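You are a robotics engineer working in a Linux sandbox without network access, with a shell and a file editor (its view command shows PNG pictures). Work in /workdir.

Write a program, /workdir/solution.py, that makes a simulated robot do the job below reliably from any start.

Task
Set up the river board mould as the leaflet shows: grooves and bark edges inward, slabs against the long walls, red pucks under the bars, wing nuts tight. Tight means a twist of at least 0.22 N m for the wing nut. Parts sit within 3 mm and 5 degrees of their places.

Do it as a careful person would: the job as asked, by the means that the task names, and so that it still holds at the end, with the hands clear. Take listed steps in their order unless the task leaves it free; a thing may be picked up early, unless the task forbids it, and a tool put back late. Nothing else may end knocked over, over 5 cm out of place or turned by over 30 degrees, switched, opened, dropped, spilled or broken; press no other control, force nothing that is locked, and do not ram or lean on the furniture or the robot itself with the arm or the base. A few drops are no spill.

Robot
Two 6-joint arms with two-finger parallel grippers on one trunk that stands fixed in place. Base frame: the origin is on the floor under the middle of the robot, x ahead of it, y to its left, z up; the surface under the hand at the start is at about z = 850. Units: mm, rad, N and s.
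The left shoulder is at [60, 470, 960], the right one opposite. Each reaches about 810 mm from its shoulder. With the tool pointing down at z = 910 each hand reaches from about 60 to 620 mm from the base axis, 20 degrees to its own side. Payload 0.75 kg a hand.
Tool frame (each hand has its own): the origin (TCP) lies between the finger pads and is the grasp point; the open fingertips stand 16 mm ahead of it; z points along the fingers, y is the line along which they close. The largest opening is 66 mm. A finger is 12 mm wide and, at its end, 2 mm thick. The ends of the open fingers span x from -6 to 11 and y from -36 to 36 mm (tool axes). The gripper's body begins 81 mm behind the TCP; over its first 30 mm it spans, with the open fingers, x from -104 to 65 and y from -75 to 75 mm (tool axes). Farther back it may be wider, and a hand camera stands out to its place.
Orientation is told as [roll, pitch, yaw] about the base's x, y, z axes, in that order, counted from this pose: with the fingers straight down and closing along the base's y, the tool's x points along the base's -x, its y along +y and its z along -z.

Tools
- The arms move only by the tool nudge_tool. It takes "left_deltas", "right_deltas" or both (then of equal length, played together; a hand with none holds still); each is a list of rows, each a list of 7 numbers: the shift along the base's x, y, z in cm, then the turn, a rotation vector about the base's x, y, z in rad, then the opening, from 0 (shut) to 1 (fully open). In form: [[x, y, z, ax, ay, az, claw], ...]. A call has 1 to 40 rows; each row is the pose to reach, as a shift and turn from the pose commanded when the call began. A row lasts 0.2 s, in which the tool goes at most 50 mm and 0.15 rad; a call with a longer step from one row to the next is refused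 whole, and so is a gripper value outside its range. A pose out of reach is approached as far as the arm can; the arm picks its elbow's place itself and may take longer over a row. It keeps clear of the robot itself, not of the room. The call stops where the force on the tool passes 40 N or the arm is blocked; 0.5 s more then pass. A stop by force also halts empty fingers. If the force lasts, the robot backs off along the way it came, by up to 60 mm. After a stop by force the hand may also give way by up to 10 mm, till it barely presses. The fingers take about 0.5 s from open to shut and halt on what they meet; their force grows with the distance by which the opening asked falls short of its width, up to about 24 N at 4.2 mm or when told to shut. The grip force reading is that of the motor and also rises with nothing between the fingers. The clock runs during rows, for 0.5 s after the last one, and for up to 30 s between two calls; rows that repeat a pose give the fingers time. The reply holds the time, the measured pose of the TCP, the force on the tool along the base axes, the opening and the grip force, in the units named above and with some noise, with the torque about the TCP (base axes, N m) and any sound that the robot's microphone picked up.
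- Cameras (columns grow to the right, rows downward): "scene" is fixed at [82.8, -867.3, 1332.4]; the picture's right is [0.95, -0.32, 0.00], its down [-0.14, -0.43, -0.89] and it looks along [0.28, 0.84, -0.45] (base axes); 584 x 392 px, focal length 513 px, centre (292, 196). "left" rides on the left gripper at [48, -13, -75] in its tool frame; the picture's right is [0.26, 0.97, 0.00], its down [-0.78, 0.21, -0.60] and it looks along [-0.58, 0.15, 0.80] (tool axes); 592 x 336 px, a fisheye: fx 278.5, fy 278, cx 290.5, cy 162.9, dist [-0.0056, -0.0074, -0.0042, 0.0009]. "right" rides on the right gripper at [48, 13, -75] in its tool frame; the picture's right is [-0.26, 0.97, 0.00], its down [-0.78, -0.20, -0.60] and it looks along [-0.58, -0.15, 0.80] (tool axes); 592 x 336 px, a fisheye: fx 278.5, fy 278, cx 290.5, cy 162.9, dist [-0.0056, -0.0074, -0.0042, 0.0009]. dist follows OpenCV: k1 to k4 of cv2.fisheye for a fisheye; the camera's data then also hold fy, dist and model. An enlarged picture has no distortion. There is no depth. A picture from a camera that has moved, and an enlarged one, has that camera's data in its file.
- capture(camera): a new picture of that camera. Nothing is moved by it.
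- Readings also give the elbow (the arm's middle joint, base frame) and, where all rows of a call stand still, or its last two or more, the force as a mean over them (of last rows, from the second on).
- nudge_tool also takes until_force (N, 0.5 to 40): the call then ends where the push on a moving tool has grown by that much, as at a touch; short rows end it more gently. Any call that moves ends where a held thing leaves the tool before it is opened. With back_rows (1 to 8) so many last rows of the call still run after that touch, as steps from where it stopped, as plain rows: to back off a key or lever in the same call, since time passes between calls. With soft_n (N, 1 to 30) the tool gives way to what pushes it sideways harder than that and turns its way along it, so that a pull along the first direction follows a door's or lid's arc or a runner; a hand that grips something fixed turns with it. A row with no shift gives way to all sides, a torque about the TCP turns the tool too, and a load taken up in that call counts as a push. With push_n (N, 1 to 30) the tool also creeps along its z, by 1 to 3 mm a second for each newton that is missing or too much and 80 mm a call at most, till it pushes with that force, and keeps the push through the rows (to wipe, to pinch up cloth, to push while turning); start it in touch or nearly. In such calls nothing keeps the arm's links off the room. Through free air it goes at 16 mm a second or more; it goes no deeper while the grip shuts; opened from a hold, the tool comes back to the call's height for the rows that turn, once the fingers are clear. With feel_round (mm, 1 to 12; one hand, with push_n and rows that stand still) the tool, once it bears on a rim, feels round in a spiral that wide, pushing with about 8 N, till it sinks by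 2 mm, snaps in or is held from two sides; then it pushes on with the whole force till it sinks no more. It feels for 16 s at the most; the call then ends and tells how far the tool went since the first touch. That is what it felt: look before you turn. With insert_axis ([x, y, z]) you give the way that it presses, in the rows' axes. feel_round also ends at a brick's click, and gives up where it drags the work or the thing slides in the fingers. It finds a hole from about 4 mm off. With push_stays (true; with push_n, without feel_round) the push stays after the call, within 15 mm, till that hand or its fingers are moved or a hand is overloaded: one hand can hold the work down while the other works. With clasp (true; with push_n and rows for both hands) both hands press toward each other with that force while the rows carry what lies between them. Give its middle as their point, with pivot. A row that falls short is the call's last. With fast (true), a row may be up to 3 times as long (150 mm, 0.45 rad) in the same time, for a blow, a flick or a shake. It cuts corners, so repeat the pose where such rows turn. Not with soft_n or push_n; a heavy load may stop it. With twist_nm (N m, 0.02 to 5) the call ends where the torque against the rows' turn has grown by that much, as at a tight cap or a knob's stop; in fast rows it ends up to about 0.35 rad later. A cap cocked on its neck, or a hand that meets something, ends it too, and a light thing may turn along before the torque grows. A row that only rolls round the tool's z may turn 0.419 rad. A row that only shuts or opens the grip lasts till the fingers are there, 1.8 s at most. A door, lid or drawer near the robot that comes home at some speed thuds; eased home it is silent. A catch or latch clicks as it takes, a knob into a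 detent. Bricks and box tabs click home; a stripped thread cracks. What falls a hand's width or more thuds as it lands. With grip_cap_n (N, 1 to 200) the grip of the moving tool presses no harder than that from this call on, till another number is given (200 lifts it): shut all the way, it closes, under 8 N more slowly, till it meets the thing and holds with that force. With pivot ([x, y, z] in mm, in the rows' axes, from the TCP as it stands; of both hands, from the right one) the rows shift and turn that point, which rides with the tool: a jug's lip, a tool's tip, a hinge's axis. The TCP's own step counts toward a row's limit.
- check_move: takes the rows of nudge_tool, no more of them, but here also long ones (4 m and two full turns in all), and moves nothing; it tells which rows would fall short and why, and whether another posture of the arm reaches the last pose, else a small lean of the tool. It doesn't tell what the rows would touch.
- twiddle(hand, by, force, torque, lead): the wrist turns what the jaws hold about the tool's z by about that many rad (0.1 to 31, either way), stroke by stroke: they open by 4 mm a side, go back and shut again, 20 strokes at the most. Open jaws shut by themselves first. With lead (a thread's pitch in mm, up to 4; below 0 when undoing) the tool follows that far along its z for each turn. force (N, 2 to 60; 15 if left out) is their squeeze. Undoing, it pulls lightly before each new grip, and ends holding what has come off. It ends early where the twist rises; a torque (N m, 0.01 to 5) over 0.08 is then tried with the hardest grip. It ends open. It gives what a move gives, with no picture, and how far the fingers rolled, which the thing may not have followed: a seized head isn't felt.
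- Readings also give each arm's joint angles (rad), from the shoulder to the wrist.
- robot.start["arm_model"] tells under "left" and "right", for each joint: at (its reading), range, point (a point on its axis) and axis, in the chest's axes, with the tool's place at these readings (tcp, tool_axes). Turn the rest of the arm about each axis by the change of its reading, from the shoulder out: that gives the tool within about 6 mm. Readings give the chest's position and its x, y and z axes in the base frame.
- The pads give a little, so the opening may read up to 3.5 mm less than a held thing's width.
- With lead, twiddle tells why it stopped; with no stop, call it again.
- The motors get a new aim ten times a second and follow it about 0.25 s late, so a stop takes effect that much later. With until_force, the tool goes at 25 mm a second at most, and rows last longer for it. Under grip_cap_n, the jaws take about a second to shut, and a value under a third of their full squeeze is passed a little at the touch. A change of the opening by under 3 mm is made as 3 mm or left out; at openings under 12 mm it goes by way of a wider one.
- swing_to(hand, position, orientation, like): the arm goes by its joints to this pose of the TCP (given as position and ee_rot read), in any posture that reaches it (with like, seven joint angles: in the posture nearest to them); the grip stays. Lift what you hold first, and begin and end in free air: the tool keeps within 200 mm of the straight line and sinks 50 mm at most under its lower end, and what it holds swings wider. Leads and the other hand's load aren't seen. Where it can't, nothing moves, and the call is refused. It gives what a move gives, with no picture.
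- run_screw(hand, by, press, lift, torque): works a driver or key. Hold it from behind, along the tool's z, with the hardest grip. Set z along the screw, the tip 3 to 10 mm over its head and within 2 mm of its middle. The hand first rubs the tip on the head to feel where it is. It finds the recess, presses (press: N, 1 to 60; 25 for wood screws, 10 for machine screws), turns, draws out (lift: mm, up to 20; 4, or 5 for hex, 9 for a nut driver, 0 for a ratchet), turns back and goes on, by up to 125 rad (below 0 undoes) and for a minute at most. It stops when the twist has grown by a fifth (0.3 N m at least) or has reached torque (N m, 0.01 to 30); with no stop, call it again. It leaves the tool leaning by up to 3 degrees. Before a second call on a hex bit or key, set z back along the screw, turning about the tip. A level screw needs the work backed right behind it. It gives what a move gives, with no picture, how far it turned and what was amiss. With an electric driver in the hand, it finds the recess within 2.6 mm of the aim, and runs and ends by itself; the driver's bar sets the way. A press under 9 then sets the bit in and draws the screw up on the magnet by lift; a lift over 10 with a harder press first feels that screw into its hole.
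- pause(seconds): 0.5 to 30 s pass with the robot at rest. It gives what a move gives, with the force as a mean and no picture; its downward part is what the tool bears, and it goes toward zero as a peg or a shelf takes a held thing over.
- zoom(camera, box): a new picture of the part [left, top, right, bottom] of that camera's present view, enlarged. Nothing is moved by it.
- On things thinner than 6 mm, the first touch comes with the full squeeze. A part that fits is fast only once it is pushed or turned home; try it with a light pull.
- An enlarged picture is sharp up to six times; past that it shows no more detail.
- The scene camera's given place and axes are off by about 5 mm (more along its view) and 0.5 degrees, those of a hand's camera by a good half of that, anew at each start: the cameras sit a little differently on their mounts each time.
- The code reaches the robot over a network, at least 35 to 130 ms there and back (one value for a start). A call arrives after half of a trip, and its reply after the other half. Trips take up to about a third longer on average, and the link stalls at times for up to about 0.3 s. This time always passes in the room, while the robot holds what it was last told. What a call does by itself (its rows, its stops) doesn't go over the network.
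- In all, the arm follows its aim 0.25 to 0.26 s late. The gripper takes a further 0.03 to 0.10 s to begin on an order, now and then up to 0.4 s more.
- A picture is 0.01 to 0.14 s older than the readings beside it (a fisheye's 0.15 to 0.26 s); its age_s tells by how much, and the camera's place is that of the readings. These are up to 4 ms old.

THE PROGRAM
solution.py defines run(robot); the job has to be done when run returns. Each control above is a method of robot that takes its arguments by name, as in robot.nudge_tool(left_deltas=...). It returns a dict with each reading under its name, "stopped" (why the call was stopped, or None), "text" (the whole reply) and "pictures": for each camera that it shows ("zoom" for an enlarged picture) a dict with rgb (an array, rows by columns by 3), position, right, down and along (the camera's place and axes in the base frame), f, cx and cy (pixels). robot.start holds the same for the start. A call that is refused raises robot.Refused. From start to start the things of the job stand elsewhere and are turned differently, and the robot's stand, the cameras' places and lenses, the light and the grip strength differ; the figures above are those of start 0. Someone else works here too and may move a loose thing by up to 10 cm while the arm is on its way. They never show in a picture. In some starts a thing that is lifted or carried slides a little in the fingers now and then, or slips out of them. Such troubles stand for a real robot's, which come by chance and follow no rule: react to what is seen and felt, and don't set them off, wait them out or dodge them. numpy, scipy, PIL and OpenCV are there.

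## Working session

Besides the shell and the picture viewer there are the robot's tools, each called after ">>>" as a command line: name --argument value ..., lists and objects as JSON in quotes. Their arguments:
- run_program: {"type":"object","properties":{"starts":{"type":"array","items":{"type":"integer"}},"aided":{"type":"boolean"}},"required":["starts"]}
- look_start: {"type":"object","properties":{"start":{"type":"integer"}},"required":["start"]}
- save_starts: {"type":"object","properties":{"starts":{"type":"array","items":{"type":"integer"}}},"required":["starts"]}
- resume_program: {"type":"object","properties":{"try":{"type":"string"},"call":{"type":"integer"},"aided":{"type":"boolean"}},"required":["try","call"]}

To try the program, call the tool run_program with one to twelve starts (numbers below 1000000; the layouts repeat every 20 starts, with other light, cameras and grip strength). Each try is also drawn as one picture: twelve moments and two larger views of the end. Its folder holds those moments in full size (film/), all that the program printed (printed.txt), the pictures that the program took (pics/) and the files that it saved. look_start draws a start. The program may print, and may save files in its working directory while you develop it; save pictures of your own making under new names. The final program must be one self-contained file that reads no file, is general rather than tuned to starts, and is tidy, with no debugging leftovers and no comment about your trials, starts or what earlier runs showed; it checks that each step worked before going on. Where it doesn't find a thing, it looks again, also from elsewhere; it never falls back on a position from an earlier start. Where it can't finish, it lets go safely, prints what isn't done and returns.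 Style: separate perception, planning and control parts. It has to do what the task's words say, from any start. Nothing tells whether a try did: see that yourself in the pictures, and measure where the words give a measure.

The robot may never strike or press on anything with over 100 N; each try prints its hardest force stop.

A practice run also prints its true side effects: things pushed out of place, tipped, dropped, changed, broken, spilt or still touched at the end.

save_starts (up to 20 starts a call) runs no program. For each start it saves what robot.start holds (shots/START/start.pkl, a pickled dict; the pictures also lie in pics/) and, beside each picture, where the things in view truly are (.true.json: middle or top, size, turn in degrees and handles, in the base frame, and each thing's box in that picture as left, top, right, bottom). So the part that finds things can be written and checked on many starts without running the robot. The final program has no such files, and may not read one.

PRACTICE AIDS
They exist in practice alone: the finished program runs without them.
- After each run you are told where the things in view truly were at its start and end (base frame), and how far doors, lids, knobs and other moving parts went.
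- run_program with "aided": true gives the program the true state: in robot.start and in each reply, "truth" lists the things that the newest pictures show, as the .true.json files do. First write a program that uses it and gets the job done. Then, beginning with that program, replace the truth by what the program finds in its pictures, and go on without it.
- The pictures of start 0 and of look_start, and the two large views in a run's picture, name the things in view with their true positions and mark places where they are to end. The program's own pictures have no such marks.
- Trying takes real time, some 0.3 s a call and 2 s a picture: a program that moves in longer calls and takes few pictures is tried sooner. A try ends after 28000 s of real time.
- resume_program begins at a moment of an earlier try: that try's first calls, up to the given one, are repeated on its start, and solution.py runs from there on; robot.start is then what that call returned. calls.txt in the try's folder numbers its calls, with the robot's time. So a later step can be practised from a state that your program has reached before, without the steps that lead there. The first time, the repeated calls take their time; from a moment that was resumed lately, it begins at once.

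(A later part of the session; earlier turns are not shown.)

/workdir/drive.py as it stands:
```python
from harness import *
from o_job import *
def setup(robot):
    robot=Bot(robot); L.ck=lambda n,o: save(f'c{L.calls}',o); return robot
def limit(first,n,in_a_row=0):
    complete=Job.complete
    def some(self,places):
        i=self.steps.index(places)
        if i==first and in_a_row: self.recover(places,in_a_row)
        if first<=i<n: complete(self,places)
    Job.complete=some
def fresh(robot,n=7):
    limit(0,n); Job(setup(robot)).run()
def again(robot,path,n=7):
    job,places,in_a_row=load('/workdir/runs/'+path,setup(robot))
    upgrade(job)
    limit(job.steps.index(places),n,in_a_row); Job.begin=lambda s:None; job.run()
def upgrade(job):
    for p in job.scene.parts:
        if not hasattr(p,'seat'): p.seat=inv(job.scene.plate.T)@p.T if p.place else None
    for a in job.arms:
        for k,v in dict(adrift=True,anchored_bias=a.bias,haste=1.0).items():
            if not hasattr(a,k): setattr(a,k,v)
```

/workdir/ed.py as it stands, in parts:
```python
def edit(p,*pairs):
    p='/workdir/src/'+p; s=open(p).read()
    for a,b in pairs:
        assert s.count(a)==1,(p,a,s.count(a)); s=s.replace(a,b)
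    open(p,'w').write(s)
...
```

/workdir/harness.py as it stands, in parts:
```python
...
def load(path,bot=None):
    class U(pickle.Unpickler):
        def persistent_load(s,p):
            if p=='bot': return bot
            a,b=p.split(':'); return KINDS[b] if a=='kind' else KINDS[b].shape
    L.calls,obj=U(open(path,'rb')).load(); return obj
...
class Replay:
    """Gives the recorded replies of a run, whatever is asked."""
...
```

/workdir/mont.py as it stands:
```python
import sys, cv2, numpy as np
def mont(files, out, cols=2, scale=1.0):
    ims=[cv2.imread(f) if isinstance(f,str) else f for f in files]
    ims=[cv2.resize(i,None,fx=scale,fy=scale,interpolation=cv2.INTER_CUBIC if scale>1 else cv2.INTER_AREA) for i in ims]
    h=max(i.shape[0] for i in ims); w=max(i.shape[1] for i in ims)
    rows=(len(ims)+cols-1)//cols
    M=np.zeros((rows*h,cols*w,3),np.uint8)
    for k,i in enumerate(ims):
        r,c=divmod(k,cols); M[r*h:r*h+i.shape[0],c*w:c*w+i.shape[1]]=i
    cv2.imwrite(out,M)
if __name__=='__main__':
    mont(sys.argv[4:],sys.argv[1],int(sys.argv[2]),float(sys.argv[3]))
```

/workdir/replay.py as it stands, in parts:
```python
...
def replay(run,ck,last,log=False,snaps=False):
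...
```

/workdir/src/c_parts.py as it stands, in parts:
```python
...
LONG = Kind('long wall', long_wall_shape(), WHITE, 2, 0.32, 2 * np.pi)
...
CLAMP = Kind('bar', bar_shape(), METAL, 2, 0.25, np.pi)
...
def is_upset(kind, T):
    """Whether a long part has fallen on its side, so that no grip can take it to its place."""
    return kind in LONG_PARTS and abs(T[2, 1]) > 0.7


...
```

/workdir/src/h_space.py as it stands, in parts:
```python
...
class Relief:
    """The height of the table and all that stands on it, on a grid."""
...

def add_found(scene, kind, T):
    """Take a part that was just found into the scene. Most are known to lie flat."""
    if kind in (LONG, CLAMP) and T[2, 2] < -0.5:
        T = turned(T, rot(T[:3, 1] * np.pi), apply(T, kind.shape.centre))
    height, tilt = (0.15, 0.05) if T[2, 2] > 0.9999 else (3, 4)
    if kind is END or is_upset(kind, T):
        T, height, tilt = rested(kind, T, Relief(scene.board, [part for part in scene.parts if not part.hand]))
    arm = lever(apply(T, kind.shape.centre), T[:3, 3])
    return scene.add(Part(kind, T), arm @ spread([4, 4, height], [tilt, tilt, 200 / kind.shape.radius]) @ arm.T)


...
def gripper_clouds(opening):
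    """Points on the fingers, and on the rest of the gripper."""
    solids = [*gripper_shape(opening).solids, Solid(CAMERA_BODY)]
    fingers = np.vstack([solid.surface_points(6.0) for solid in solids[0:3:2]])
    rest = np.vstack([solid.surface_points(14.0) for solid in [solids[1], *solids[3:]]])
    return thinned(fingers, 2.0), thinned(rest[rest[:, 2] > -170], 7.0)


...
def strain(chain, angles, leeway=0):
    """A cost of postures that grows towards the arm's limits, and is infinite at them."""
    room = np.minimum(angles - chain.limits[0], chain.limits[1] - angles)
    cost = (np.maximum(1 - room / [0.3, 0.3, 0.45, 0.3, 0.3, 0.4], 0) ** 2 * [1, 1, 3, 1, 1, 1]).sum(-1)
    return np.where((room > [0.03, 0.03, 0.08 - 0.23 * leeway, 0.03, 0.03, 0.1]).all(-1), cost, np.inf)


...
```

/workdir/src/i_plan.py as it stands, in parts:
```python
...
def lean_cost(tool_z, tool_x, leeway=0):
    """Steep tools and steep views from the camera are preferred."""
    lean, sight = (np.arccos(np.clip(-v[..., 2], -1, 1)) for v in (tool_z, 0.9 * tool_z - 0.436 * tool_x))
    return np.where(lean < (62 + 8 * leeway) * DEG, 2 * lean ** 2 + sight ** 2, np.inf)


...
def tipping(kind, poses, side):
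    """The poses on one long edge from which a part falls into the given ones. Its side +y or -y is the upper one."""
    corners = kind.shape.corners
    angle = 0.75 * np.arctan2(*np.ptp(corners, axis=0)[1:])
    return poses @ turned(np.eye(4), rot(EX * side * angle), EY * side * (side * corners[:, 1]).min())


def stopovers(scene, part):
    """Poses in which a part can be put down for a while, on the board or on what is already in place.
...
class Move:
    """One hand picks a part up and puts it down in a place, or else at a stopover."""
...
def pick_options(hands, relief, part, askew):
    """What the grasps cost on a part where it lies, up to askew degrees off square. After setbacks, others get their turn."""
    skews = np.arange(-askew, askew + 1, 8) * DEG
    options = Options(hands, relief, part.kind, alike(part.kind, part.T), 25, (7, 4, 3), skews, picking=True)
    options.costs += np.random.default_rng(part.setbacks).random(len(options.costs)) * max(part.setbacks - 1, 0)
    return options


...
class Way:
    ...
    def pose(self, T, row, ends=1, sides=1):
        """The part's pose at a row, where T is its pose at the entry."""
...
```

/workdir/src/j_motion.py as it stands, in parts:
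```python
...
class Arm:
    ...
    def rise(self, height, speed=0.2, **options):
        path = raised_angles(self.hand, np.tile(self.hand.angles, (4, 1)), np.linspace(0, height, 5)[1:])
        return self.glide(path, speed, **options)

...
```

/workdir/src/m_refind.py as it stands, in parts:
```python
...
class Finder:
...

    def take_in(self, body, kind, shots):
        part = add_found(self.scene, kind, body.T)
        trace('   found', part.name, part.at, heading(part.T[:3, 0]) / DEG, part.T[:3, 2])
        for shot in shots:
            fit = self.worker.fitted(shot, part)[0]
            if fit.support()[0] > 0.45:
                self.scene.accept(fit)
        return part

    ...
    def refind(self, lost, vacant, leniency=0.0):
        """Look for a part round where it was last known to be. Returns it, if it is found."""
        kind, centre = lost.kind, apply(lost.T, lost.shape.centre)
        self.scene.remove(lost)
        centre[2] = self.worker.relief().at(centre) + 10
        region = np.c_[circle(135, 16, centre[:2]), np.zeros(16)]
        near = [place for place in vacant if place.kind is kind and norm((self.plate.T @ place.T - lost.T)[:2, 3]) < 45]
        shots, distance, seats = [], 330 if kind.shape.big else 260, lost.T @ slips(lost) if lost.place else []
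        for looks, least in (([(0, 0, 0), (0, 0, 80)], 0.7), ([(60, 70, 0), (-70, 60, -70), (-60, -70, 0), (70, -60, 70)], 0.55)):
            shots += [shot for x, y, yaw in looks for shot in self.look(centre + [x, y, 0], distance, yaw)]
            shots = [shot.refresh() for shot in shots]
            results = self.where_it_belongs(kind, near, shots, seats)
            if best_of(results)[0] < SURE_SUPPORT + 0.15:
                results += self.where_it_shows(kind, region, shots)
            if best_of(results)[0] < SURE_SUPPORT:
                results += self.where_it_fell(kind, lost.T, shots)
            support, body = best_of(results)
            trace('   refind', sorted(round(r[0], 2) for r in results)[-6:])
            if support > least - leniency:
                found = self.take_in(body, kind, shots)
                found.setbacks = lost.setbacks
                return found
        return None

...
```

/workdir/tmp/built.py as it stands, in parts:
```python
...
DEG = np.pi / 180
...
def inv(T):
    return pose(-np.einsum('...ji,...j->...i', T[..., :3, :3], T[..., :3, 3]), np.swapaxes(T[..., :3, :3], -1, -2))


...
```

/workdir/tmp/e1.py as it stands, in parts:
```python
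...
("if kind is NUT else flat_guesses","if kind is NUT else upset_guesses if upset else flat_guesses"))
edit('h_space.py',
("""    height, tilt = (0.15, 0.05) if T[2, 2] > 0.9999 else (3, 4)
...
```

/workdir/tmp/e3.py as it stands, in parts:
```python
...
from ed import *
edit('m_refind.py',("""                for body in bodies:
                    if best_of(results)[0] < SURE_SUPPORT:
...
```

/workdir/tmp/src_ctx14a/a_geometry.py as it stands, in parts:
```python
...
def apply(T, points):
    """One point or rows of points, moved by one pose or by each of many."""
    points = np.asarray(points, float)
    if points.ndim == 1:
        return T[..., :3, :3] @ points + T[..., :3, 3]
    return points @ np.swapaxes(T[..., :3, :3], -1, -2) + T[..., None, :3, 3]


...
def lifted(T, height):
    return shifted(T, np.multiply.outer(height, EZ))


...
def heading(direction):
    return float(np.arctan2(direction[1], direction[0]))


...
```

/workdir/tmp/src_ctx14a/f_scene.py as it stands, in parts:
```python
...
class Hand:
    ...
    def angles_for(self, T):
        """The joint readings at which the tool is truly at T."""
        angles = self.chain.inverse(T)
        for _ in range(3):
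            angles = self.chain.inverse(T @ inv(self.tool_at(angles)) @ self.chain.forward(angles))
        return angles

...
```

```bash
cd /workdir; cat > tmp/o051b.py <<'EOF'
import sys; sys.path.insert(0,'/workdir')
from drive import *
os.chdir('/workdir/tmp/w'); L.out=sys.stdout; L.t0=time.time(); L.snap=snap
for f in ('047_start0/c67.ck',):
    job,places,n=load('/workdir/runs/'+f,Replay(f.split('/')[0]))
    sc=job.scene; part=[p for p in sc.parts if is_upset(p.kind,p.T)][0]
    poses=stopovers(sc,part)
    others=Relief(sc.board,[p for p in sc.parts if p is not part])
    st=pick_options(sc.hands,Relief(sc.board,sc.parts),part,0)
    rows=[]
    for choice in np.argsort(st.costs)[:np.isfinite(st.costs).sum()]:
        move=Move(part,sc.hands,st,choice,None,poses,0); tools=poses@move.grasp; hand=move.hand
        s=np.maximum(*(strain(hand.chain, hand.angles_for(lifted(tools, h)), 1) for h in (0, 15)))
        fingers,body=(apply(tools,c) for c in gripper_clouds(45))
        rf,rb=others.rise(fingers,1.5),others.rise(body,3); lean=np.arccos(-tools[:,2,2])/DEG
        for i in range(len(poses)):
            loc=inv(sc.plate.T)@poses[i]
            rows.append((rb[i]-max(rf[i]+2,0),rf[i],s[i],lean[i],np.isfinite(lean_cost(tools[i:i+1,:3,2],tools[i:i+1,:3,0],1))[0],hand.name,loc[:2,3].round(),round(heading(loc[:3,0])/DEG),move.point))
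    for r in sorted(rows,key=lambda r:r[0])[:12]: print(np.round(r[:4],1),r[4:])
    print()
    for r in sorted([r for r in rows if np.isfinite(r[2]) and r[1]<10],key=lambda r:r[0])[:12]: print(np.round(r[:4],1),r[4:])
EOF
python3 tmp/o051b.py; sed -n 141,167p src/c_parts.py
```

```text
[ 2.7 -1.2  inf 66. ] (np.True_, 'right', array([-0., -1.]), 0, array([ 0.,  4., 20.]))
[ 2.7 -1.2  0.  66. ] (np.True_, 'right', array([ 40., -46.]), 165, array([ 0.,  4., 20.]))
[ 2.7 -1.2  0.  66. ] (np.True_, 'right', array([ -0., -46.]), 180, array([ 0.,  4., 20.]))
[ 2.7 -1.2  0.1 66. ] (np.True_, 'right', array([-0.,  1.]), 180, array([ 0.,  4., 20.]))
[ 2.7 -1.2  inf 66. ] (np.True_, 'right', array([-0., -1.]), 0, array([ 0.,  4., 20.]))
[ 2.7 -1.2  inf 66. ] (np.True_, 'right', array([40., 46.]), 0, array([ 0.,  4., 20.]))
[ 2.7 -1.2  0.  66. ] (np.True_, 'right', array([-0.,  1.]), 180, array([ 0.,  4., 20.]))
[ 2.7 -1.2  inf 66. ] (np.True_, 'right', array([40., 46.]), 0, array([ 0.,  4., 20.]))
[ 2.7 -1.2  0.  66. ] (np.True_, 'right', array([ -0., -46.]), 180, array([ 0.,  4., 20.]))
[ 2.7 -1.2  inf 66. ] (np.True_, 'right', array([-0., 46.]), 0, array([ 0.,  4., 20.]))
[ 2.7 -1.2  inf 66. ] (np.True_, 'right', array([40., 46.]), 15, array([ 0.,  4., 20.]))
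[ 2.7 -1.2  0.  66. ] (np.True_, 'right', array([ 40., -46.]), 180, array([ 0.,  4., 20.]))

[ 2.7 -1.2  0.  66. ] (np.True_, 'right', array([ 40., -46.]), 165, array([ 0.,  4., 20.]))
[ 2.7 -1.2  0.  66. ] (np.True_, 'right', array([ -0., -46.]), 180, array([ 0.,  4., 20.]))
[ 2.7 -1.2  0.1 66. ] (np.True_, 'right', array([-0.,  1.]), 180, array([ 0.,  4., 20.]))
[ 2.7 -1.2  0.  66. ] (np.True_, 'right', array([-0.,  1.]), 180, array([ 0.,  4., 20.]))
[ 2.7 -1.2  0.  66. ] (np.True_, 'right', array([ -0., -46.]), 180, array([ 0.,  4., 20.]))
[ 2.7 -1.2  0.  66. ] (np.True_, 'right', array([ 40., -46.]), 180, array([ 0.,  4., 20.]))
[ 2.7 -1.2  0.  66. ] (np.True_, 'right', array([ 40., -46.]), 180, array([ 0.,  4., 20.]))
[ 2.7 -1.2  0.  66. ] (np.True_, 'right', array([ 40., -46.]), 165, array([ 0.,  4., 20.]))
[ 3.  -0.6  0.  66.1] (np.True_, 'right', array([ 40., -46.]), 165, array([ 0.,  4., 20.]))
[ 3.  -0.2  0.3 66.4] (np.True_, 'right', array([ -0., -46.]), 180, array([ 0.,  4., 20.]))
[ 3.  -0.9  0.  66.1] (np.True_, 'right', array([ 40., -46.]), 165, array([ 0.,  4., 20.]))
[ 3.   0.3  0.  66.4] (np.True_, 'right', array([ 40., -46.]), 165, array([ 0.,  4., 20.]))
# The gripper, in the tool's frame. A finger is a wedge that touches with its tip.
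TIP = np.array([3.8, 0.0, 16.0])
FULL_OPENING = 66.0
GRIPPER_BODY = [box_corners((-30, 24), (-77, 77), (-108, -80)), box_corners((-42, 18), (-24, 24), (-160, -100)),
                np.vstack([box_corners((-115, -68), (-24, 24), (-135, -102)), box_corners((-60, -30), (-24, 24), (-155, -125))]),
                box_corners((-28, 28), (-38, 38), (-230, -150))]
CAMERA_BODY = box_corners((20, 67), (-28, 28), (-100, -70))


@functools.lru_cache(maxsize=None)
def gripper_shape(opening):
    shape = Shape(1.5)
    for side in (-1, 1):
        def points(rows):
            return np.array([(x, side * (opening / 2 + y), z) for x, y, z in rows])

        tip = points([(8.8, -0.15, 16), (-1.25, -0.15, 16), (8.8, 1.8, 16), (-1.25, 1.8, 16)])
        root = points([(17.7, 4.3, -29), (-17.35, 4.3, -29), (17.7, 21.55, -29), (-17.35, 21.55, -29)])
        inner, outer = unit([0, -side * 45, -4.45]), unit([0, side * 45, 19.75])
        shape.line(tip[0], tip[1], inner, EZ, DARK)
        shape.line(tip[1], root[1], inner, unit([-45, 0, 16.1]), DARK)
        shape.line(tip[2], root[2], unit([45, 0, 8.9]), outer, DARK)
        knuckle = points([(x, y, z) for x, z in ((17.7, -29), (-17.35, -29), (27, -47), (27, -57), (-30, -55),
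                                                 (18, -82), (-26, -82)) for y in (4.3, 27)])
        shape.solids += [Solid(np.vstack([tip, root])), Solid(knuckle)]
    shape.solids += [Solid(corners) for corners in GRIPPER_BODY]
    return shape
```

```bash
cd /workdir; sed -i 's/angle = 0.75 \* np.arctan2/angle = 0.86 * np.arctan2/' src/i_plan.py; python3 tmp/o051.py | grep "^(\|None"; cat > solution.py <<'EOF'
import sys; sys.path.insert(0,"/workdir")
from drive import *
def run(robot):
    import o_job; o_job.MOST_SETBACKS=3
    again(robot,'047_start0/c67.ck',1)
EOF
```

```text
(True, 'right', None, np.float64(0.6033645227523333)) 0.271240234375
(True, 'left', None, np.float64(0.3049434190015634)) 0.2077627182006836
```

>>> resume_program --try "047_start0" --call 67

```text
start 0: the program ran to its end; ended at 343 s after 92 calls; force stops 0; side effects: none; picture: runs/052_start0/film.png
truly, at the start (base frame, mm): long mould wall middle [527.0, 10.0, 882.0], turned -96.0 degrees; end wall middle [379.0, 487.0, 882.0], turned -62.0 degrees; clamp bar middle [390.0, -199.0, 870.0], turned -96.0 degrees; long mould wall middle [586.0, 4.0, 882.0], turned 84.0 degrees; end wall middle [566.0, 546.0, 876.0], turned -59.0 degrees; clamp bar middle [384.0, -259.0, 870.0], turned -96.0 degrees; walnut slab middle [455.0, 250.0, 874.0], turned 174.0 degrees; ash slab middle [465.0, 341.0, 874.0], turned 174.0 degrees; pressure puck middle [283.0, -309.0, 869.0], turned -96.0 degrees; wide washer middle [278.0, -361.0, 871.0], turned -96.0 degrees; pressure puck middle [353.0, -316.0, 869.0], turned -96.0 degrees; wide washer middle [347.0, -368.0, 871.0], turned -96.0 degrees; pressure puck middle [433.0, -328.0, 869.0], turned 84.0 degrees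; wide washer middle [417.0, -375.0, 871.0], turned -96.0 degrees; pressure puck middle [546.0, -366.0, 869.0], turned -24.0 degrees; wide washer middle [487.0, -383.0, 871.0], turned -96.0 degrees
truly, at the end (base frame, mm): long mould wall middle [291.0, 35.0, 899.0], turned 84.0 degrees; end wall middle [379.0, 487.0, 882.0], turned -62.0 degrees; clamp bar middle [390.0, -199.0, 870.0], turned -96.0 degrees; long mould wall middle [465.0, 17.0, 899.0], turned 84.0 degrees; end wall middle [566.0, 547.0, 876.0], turned -59.0 degrees; clamp bar middle [384.0, -258.0, 870.0], turned -96.0 degrees; walnut slab middle [455.0, 250.0, 874.0], turned 174.0 degrees; ash slab middle [465.0, 341.0, 874.0], turned 174.0 degrees; pressure puck middle [283.0, -309.0, 869.0], turned -96.0 degrees; wide washer middle [278.0, -361.0, 871.0], turned -96.0 degrees; pressure puck middle [353.0, -316.0, 869.0], turned -96.0 degrees; wide washer middle [347.0, -368.0, 871.0], turned -96.0 degrees; pressure puck middle [433.0, -328.0, 869.0], turned 84.0 degrees; wide washer middle [417.0, -375.0, 871.0], turned -96.0 degrees; pressure puck middle [546.0, -366.0, 869.0], turned -24.0 degrees; wide washer middle [487.0, -383.0, 871.0], turned -96.0 degrees
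Setback in step 2: lost sight of the long wall
Not done: ash slab not in its place; bar not in its place; end wall not in its place; puck not in its place; walnut slab not in its place; washer not in its place; wing nut not in its place.
```

```bash
cd /workdir; cp tmp/built_044.py solution.py; ./lg runs/052_start0 | grep  "===\|!!!\|STOP\|CRASH\|no plan\|blocked\|SOUND\|found\|refind" | cut -c1-160 | head -12; ls runs/052_start0/snap | tail -3; f=$(ls runs/052_start0/snap/* | tail -2); python3 mont.py tmp/a.png 2 0.8 $f
```

```text
[67 0s] === move LW right stop 0.6 [0. 4. 20.] lean 0
[87 206s] !!! SETBACK lost sight of the LW 
[93 222s] refind [0.89]
[93 222s] found LW [370.16 -16.74 879.] 173.1888433067445 [0. 0. 1.]
[93 222s] === move LW right place 0.8 [-0. -0. 28.] lean 10
[120 276s] === move LW right place 10.3 [-60. 0. 28.] lean 35
0152_see.jpg
0156_look.jpg
0158_look.jpg
```

View /workdir/tmp/a.png

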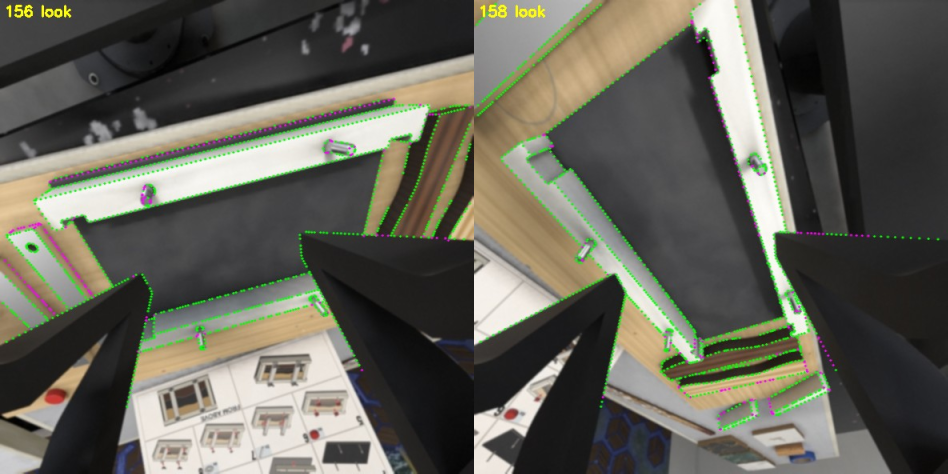

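```bash
cd /workdir; python3 - <<'EOF'
from ed import *
edit('h_space.py',('''def add_found(scene, kind, T):
    """Take a part that was just found into the scene. Most are known to lie flat."""
    if kind in (LONG, CLAMP) and T[2, 2] < -0.5:
''','''def add_found(scene, kind, T, former=np.zeros((4, 4))):
    """Take a part that was just found into the scene. Most are known to lie flat. One that looks the
    same end for end is taken to be upright, or else to point the way it did in its former pose."""
    if kind in (LONG, CLAMP) and (T[:3, 0] @ former[:3, 0] < 0 if is_upset(kind, T) else T[2, 2] < -0.5):
'''))
edit('m_refind.py',('''    def take_in(self, body, kind, shots):
        part = add_found(self.scene, kind, body.T)
''','''    def take_in(self, body, lost, shots):
        """Put a body that was found in the place of a part that was lost."""
        part = add_found(self.scene, lost.kind, body.T, lost.T)
        part.setbacks = lost.setbacks
'''),('''                found = self.take_in(body, kind, shots)
                found.setbacks = lost.setbacks
                return found
''','''                return self.take_in(body, lost, shots)
'''))
EOF
grep -n "take_in" src/*.py; python3 build.py; python3 lint.py solution.py | grep -v "unused local"; awk 'length>130' solution.py; wc solution.py; python3 -c "import solution"; cp solution.py tmp/built_053.py; rm -rf tmp/src_ctx15a; cp -r src tmp/src_ctx15a; python3 - <<'EOF'
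import sys; sys.path.insert(0,'/workdir')
from drive import *
import replay
j=replay.replay('043_start81',sorted(int(os.path.basename(f)[1:-3]) for f in glob.glob('/workdir/runs/043_start81/c*.ck'))[0],120)
print([ (p.name) for p in j.scene.parts if p.place])
EOF
```

```text
src/m_refind.py:68:    def take_in(self, body, lost, shots):
src/m_refind.py:133:                return self.take_in(body, lost, shots)
3132 lines
longest line 130 over 130: 0
  3131  18973 159362 solution.py
Setback in step 2: lost sight of the long wall
END (81, 'nudge_tool')
[]
```

```bash
cd /workdir; python3 - <<'EOF' 2>&1 | cut -c1-220 | head -30
import sys; sys.path.insert(0,'/workdir')
from drive import *
import replay
j=replay.replay('043_start81',sorted(int(os.path.basename(f)[1:-3]) for f in glob.glob('/workdir/runs/043_start81/c*.ck'))[0],120,log=True)
EOF
./lg runs/043_start81 | grep "===\|!!!" | head -4
```

```text
[43 0s 1r] === move long wall left place 5.7 [-30.   0.  28.] lean 35
[45 125s 1r]    fit left [  0.51 295.  ] [ 0.09  0.14 -0.73  0.06  0.07  0.02] ['plate 0.02', 'long wall 0.01', 'long wall 0.62']
[45 125s 1r]    fit left [  0.51 295.  ] [ 0.12  0.11 -0.78  0.07  0.07  0.02] ['plate 0.03', 'long wall 0.01', 'long wall 0.62']
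[45 125s 1r] !!! SETBACK lost sight of the long wall 
Setback in step 2: lost sight of the long wall
[50 142s 2r]    fit left [  0.82 897.  ] [ 0.11 -0.02 -0.04  0.02  0.   -0.02] ['plate 0.84', 'long wall 0.64', 'bar 0.65', 'bar 0.83', 'walnut slab 0.98', 'ash slab 0.82']
[52 148s 2r]    fit left [   0.86 1003.  ] [ 0.1   0.11  0.07  0.09  0.11 -0.01] ['plate 0.80', 'long wall 0.69', 'bar 0.91', 'walnut slab 1.00', 'ash slab 0.84']
[52 148s 4r]    seek long wall * 0.7 0.84 [604.  23. 882.] -95 0
[52 148s 4r]    refind [0.84]
[52 148s 4r]    found long wall [603.66  22.79 862.  ] -95.47711919370123 [ 0. -0.  1.]
[52 148s 4r]    fit left [   0.84 1068.  ] [ 0.12 -0.01 -0.05  0.   -0.01 -0.01] ['plate 0.85', 'long wall 0.77', 'bar 0.66', 'bar 0.81', 'walnut slab 0.98', 'ash slab 0.82', 'long wall 0.87']
[52 148s 4r]    fit left [   0.89 1192.  ] [ 0.13  0.    0.13  0.05  0.06 -0.02] ['plate 0.81', 'long wall 0.91', 'bar 0.92', 'walnut slab 1.00', 'ash slab 0.85', 'long wall 0.84']
[52 148s 6r] === move long wall left stop 14.9 [-15.   0.  28.] lean 40
[54 156s 6r]    fit left [  0.91 560.  ] [-0.04 -0.28 -0.21 -0.01  0.1   0.02] ['plate 0.33', 'long wall 0.93', 'long wall 0.95']
[54 156s 6r]    saw long wall 0.95 [ 0.1   0.22 -0.   -0.   -0.01 -0.08]
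[54 156s 6r]       home 0 [  0.92   0.79 -19.27] 0.6
[55 157s 6r]       home 1 [-0.74 -1.25 -4.57] 0.2
[56 160s 6r]       home 0 [-0.55 -0.3  -1.65] 0.2
[57 161s 6r]    shut 26.8 25.0 skew 32.2
[57 161s 6r]    slide in [-13.86   8.     0.  ]
[61 166s 7r]    fit left [  0.73 285.  ] [ 0.84 -0.4   1.81 -0.27 -0.45  0.06] ['long wall 0.31', 'long wall 0.65']
[61 166s 7r]    slips [0.64 0.12 0.1  0.09 0.1  0.24 0.3  0.09 0.1  0.14 0.18 0.09 0.13 0.08 0.12 0.18 0.15 0.14 0.25 0.12 0.17 0.09 0.28 0.06 0.09 0.14 0.09 0.15 0.13 0.09 0.15 0.06 0.14 0.07 0.1  0.36 0.35 0.38 0.18
 0.64 0.43 0.14 0.5  0.45]
[61 166s 8r]    fit left [  0.71 283.  ] [ 0.83 -0.4   1.79 -0.27 -0.44  0.06] ['long wall 0.30', 'long wall 0.39']
[61 166s 8r]    fit left [  0.79 292.  ] [ 1.01 -0.33  1.57 -0.22 -0.4   0.05] ['long wall 0.29', 'long wall 0.75']
[61 166s 8r]    saw long wall 0.65 [ 1.47 -4.69  4.77 -3.01 -2.91 -0.76]
[61 166s 8r]    release cost 0.38170151991174317
[63 172s 8r]    fit left [  0.73 242.  ] [-0.96  0.69 -0.25  0.14  0.11  0.05] ['long wall 0.61']
[63 172s 8r]    slips [0.61 0.09 0.09 0.08 0.09 0.23 0.25 0.08 0.08 0.07 0.16 0.07 0.09 0.07 0.09 0.13 0.18 0.06 0.16 0.06 0.13 0.1  0.27 0.07 0.11 0.11 0.08 0.07 0.11 0.07 0.1  0.05 0.12 0.11 0.1  0.32 0.32 0.4  0.2
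 0.61 0.32 0.12 0.39 0.45]
[43 88s] === move LW left place 5.7 [-30. 0. 28.] lean 35
[45 125s] !!! SETBACK lost sight of the LW 
[52 148s] === move LW left stop 14.9 [-15. 0. 28.] lean 40
[75 187s] === move LW left place 0.3 [0. -0. 28.] lean 15
```

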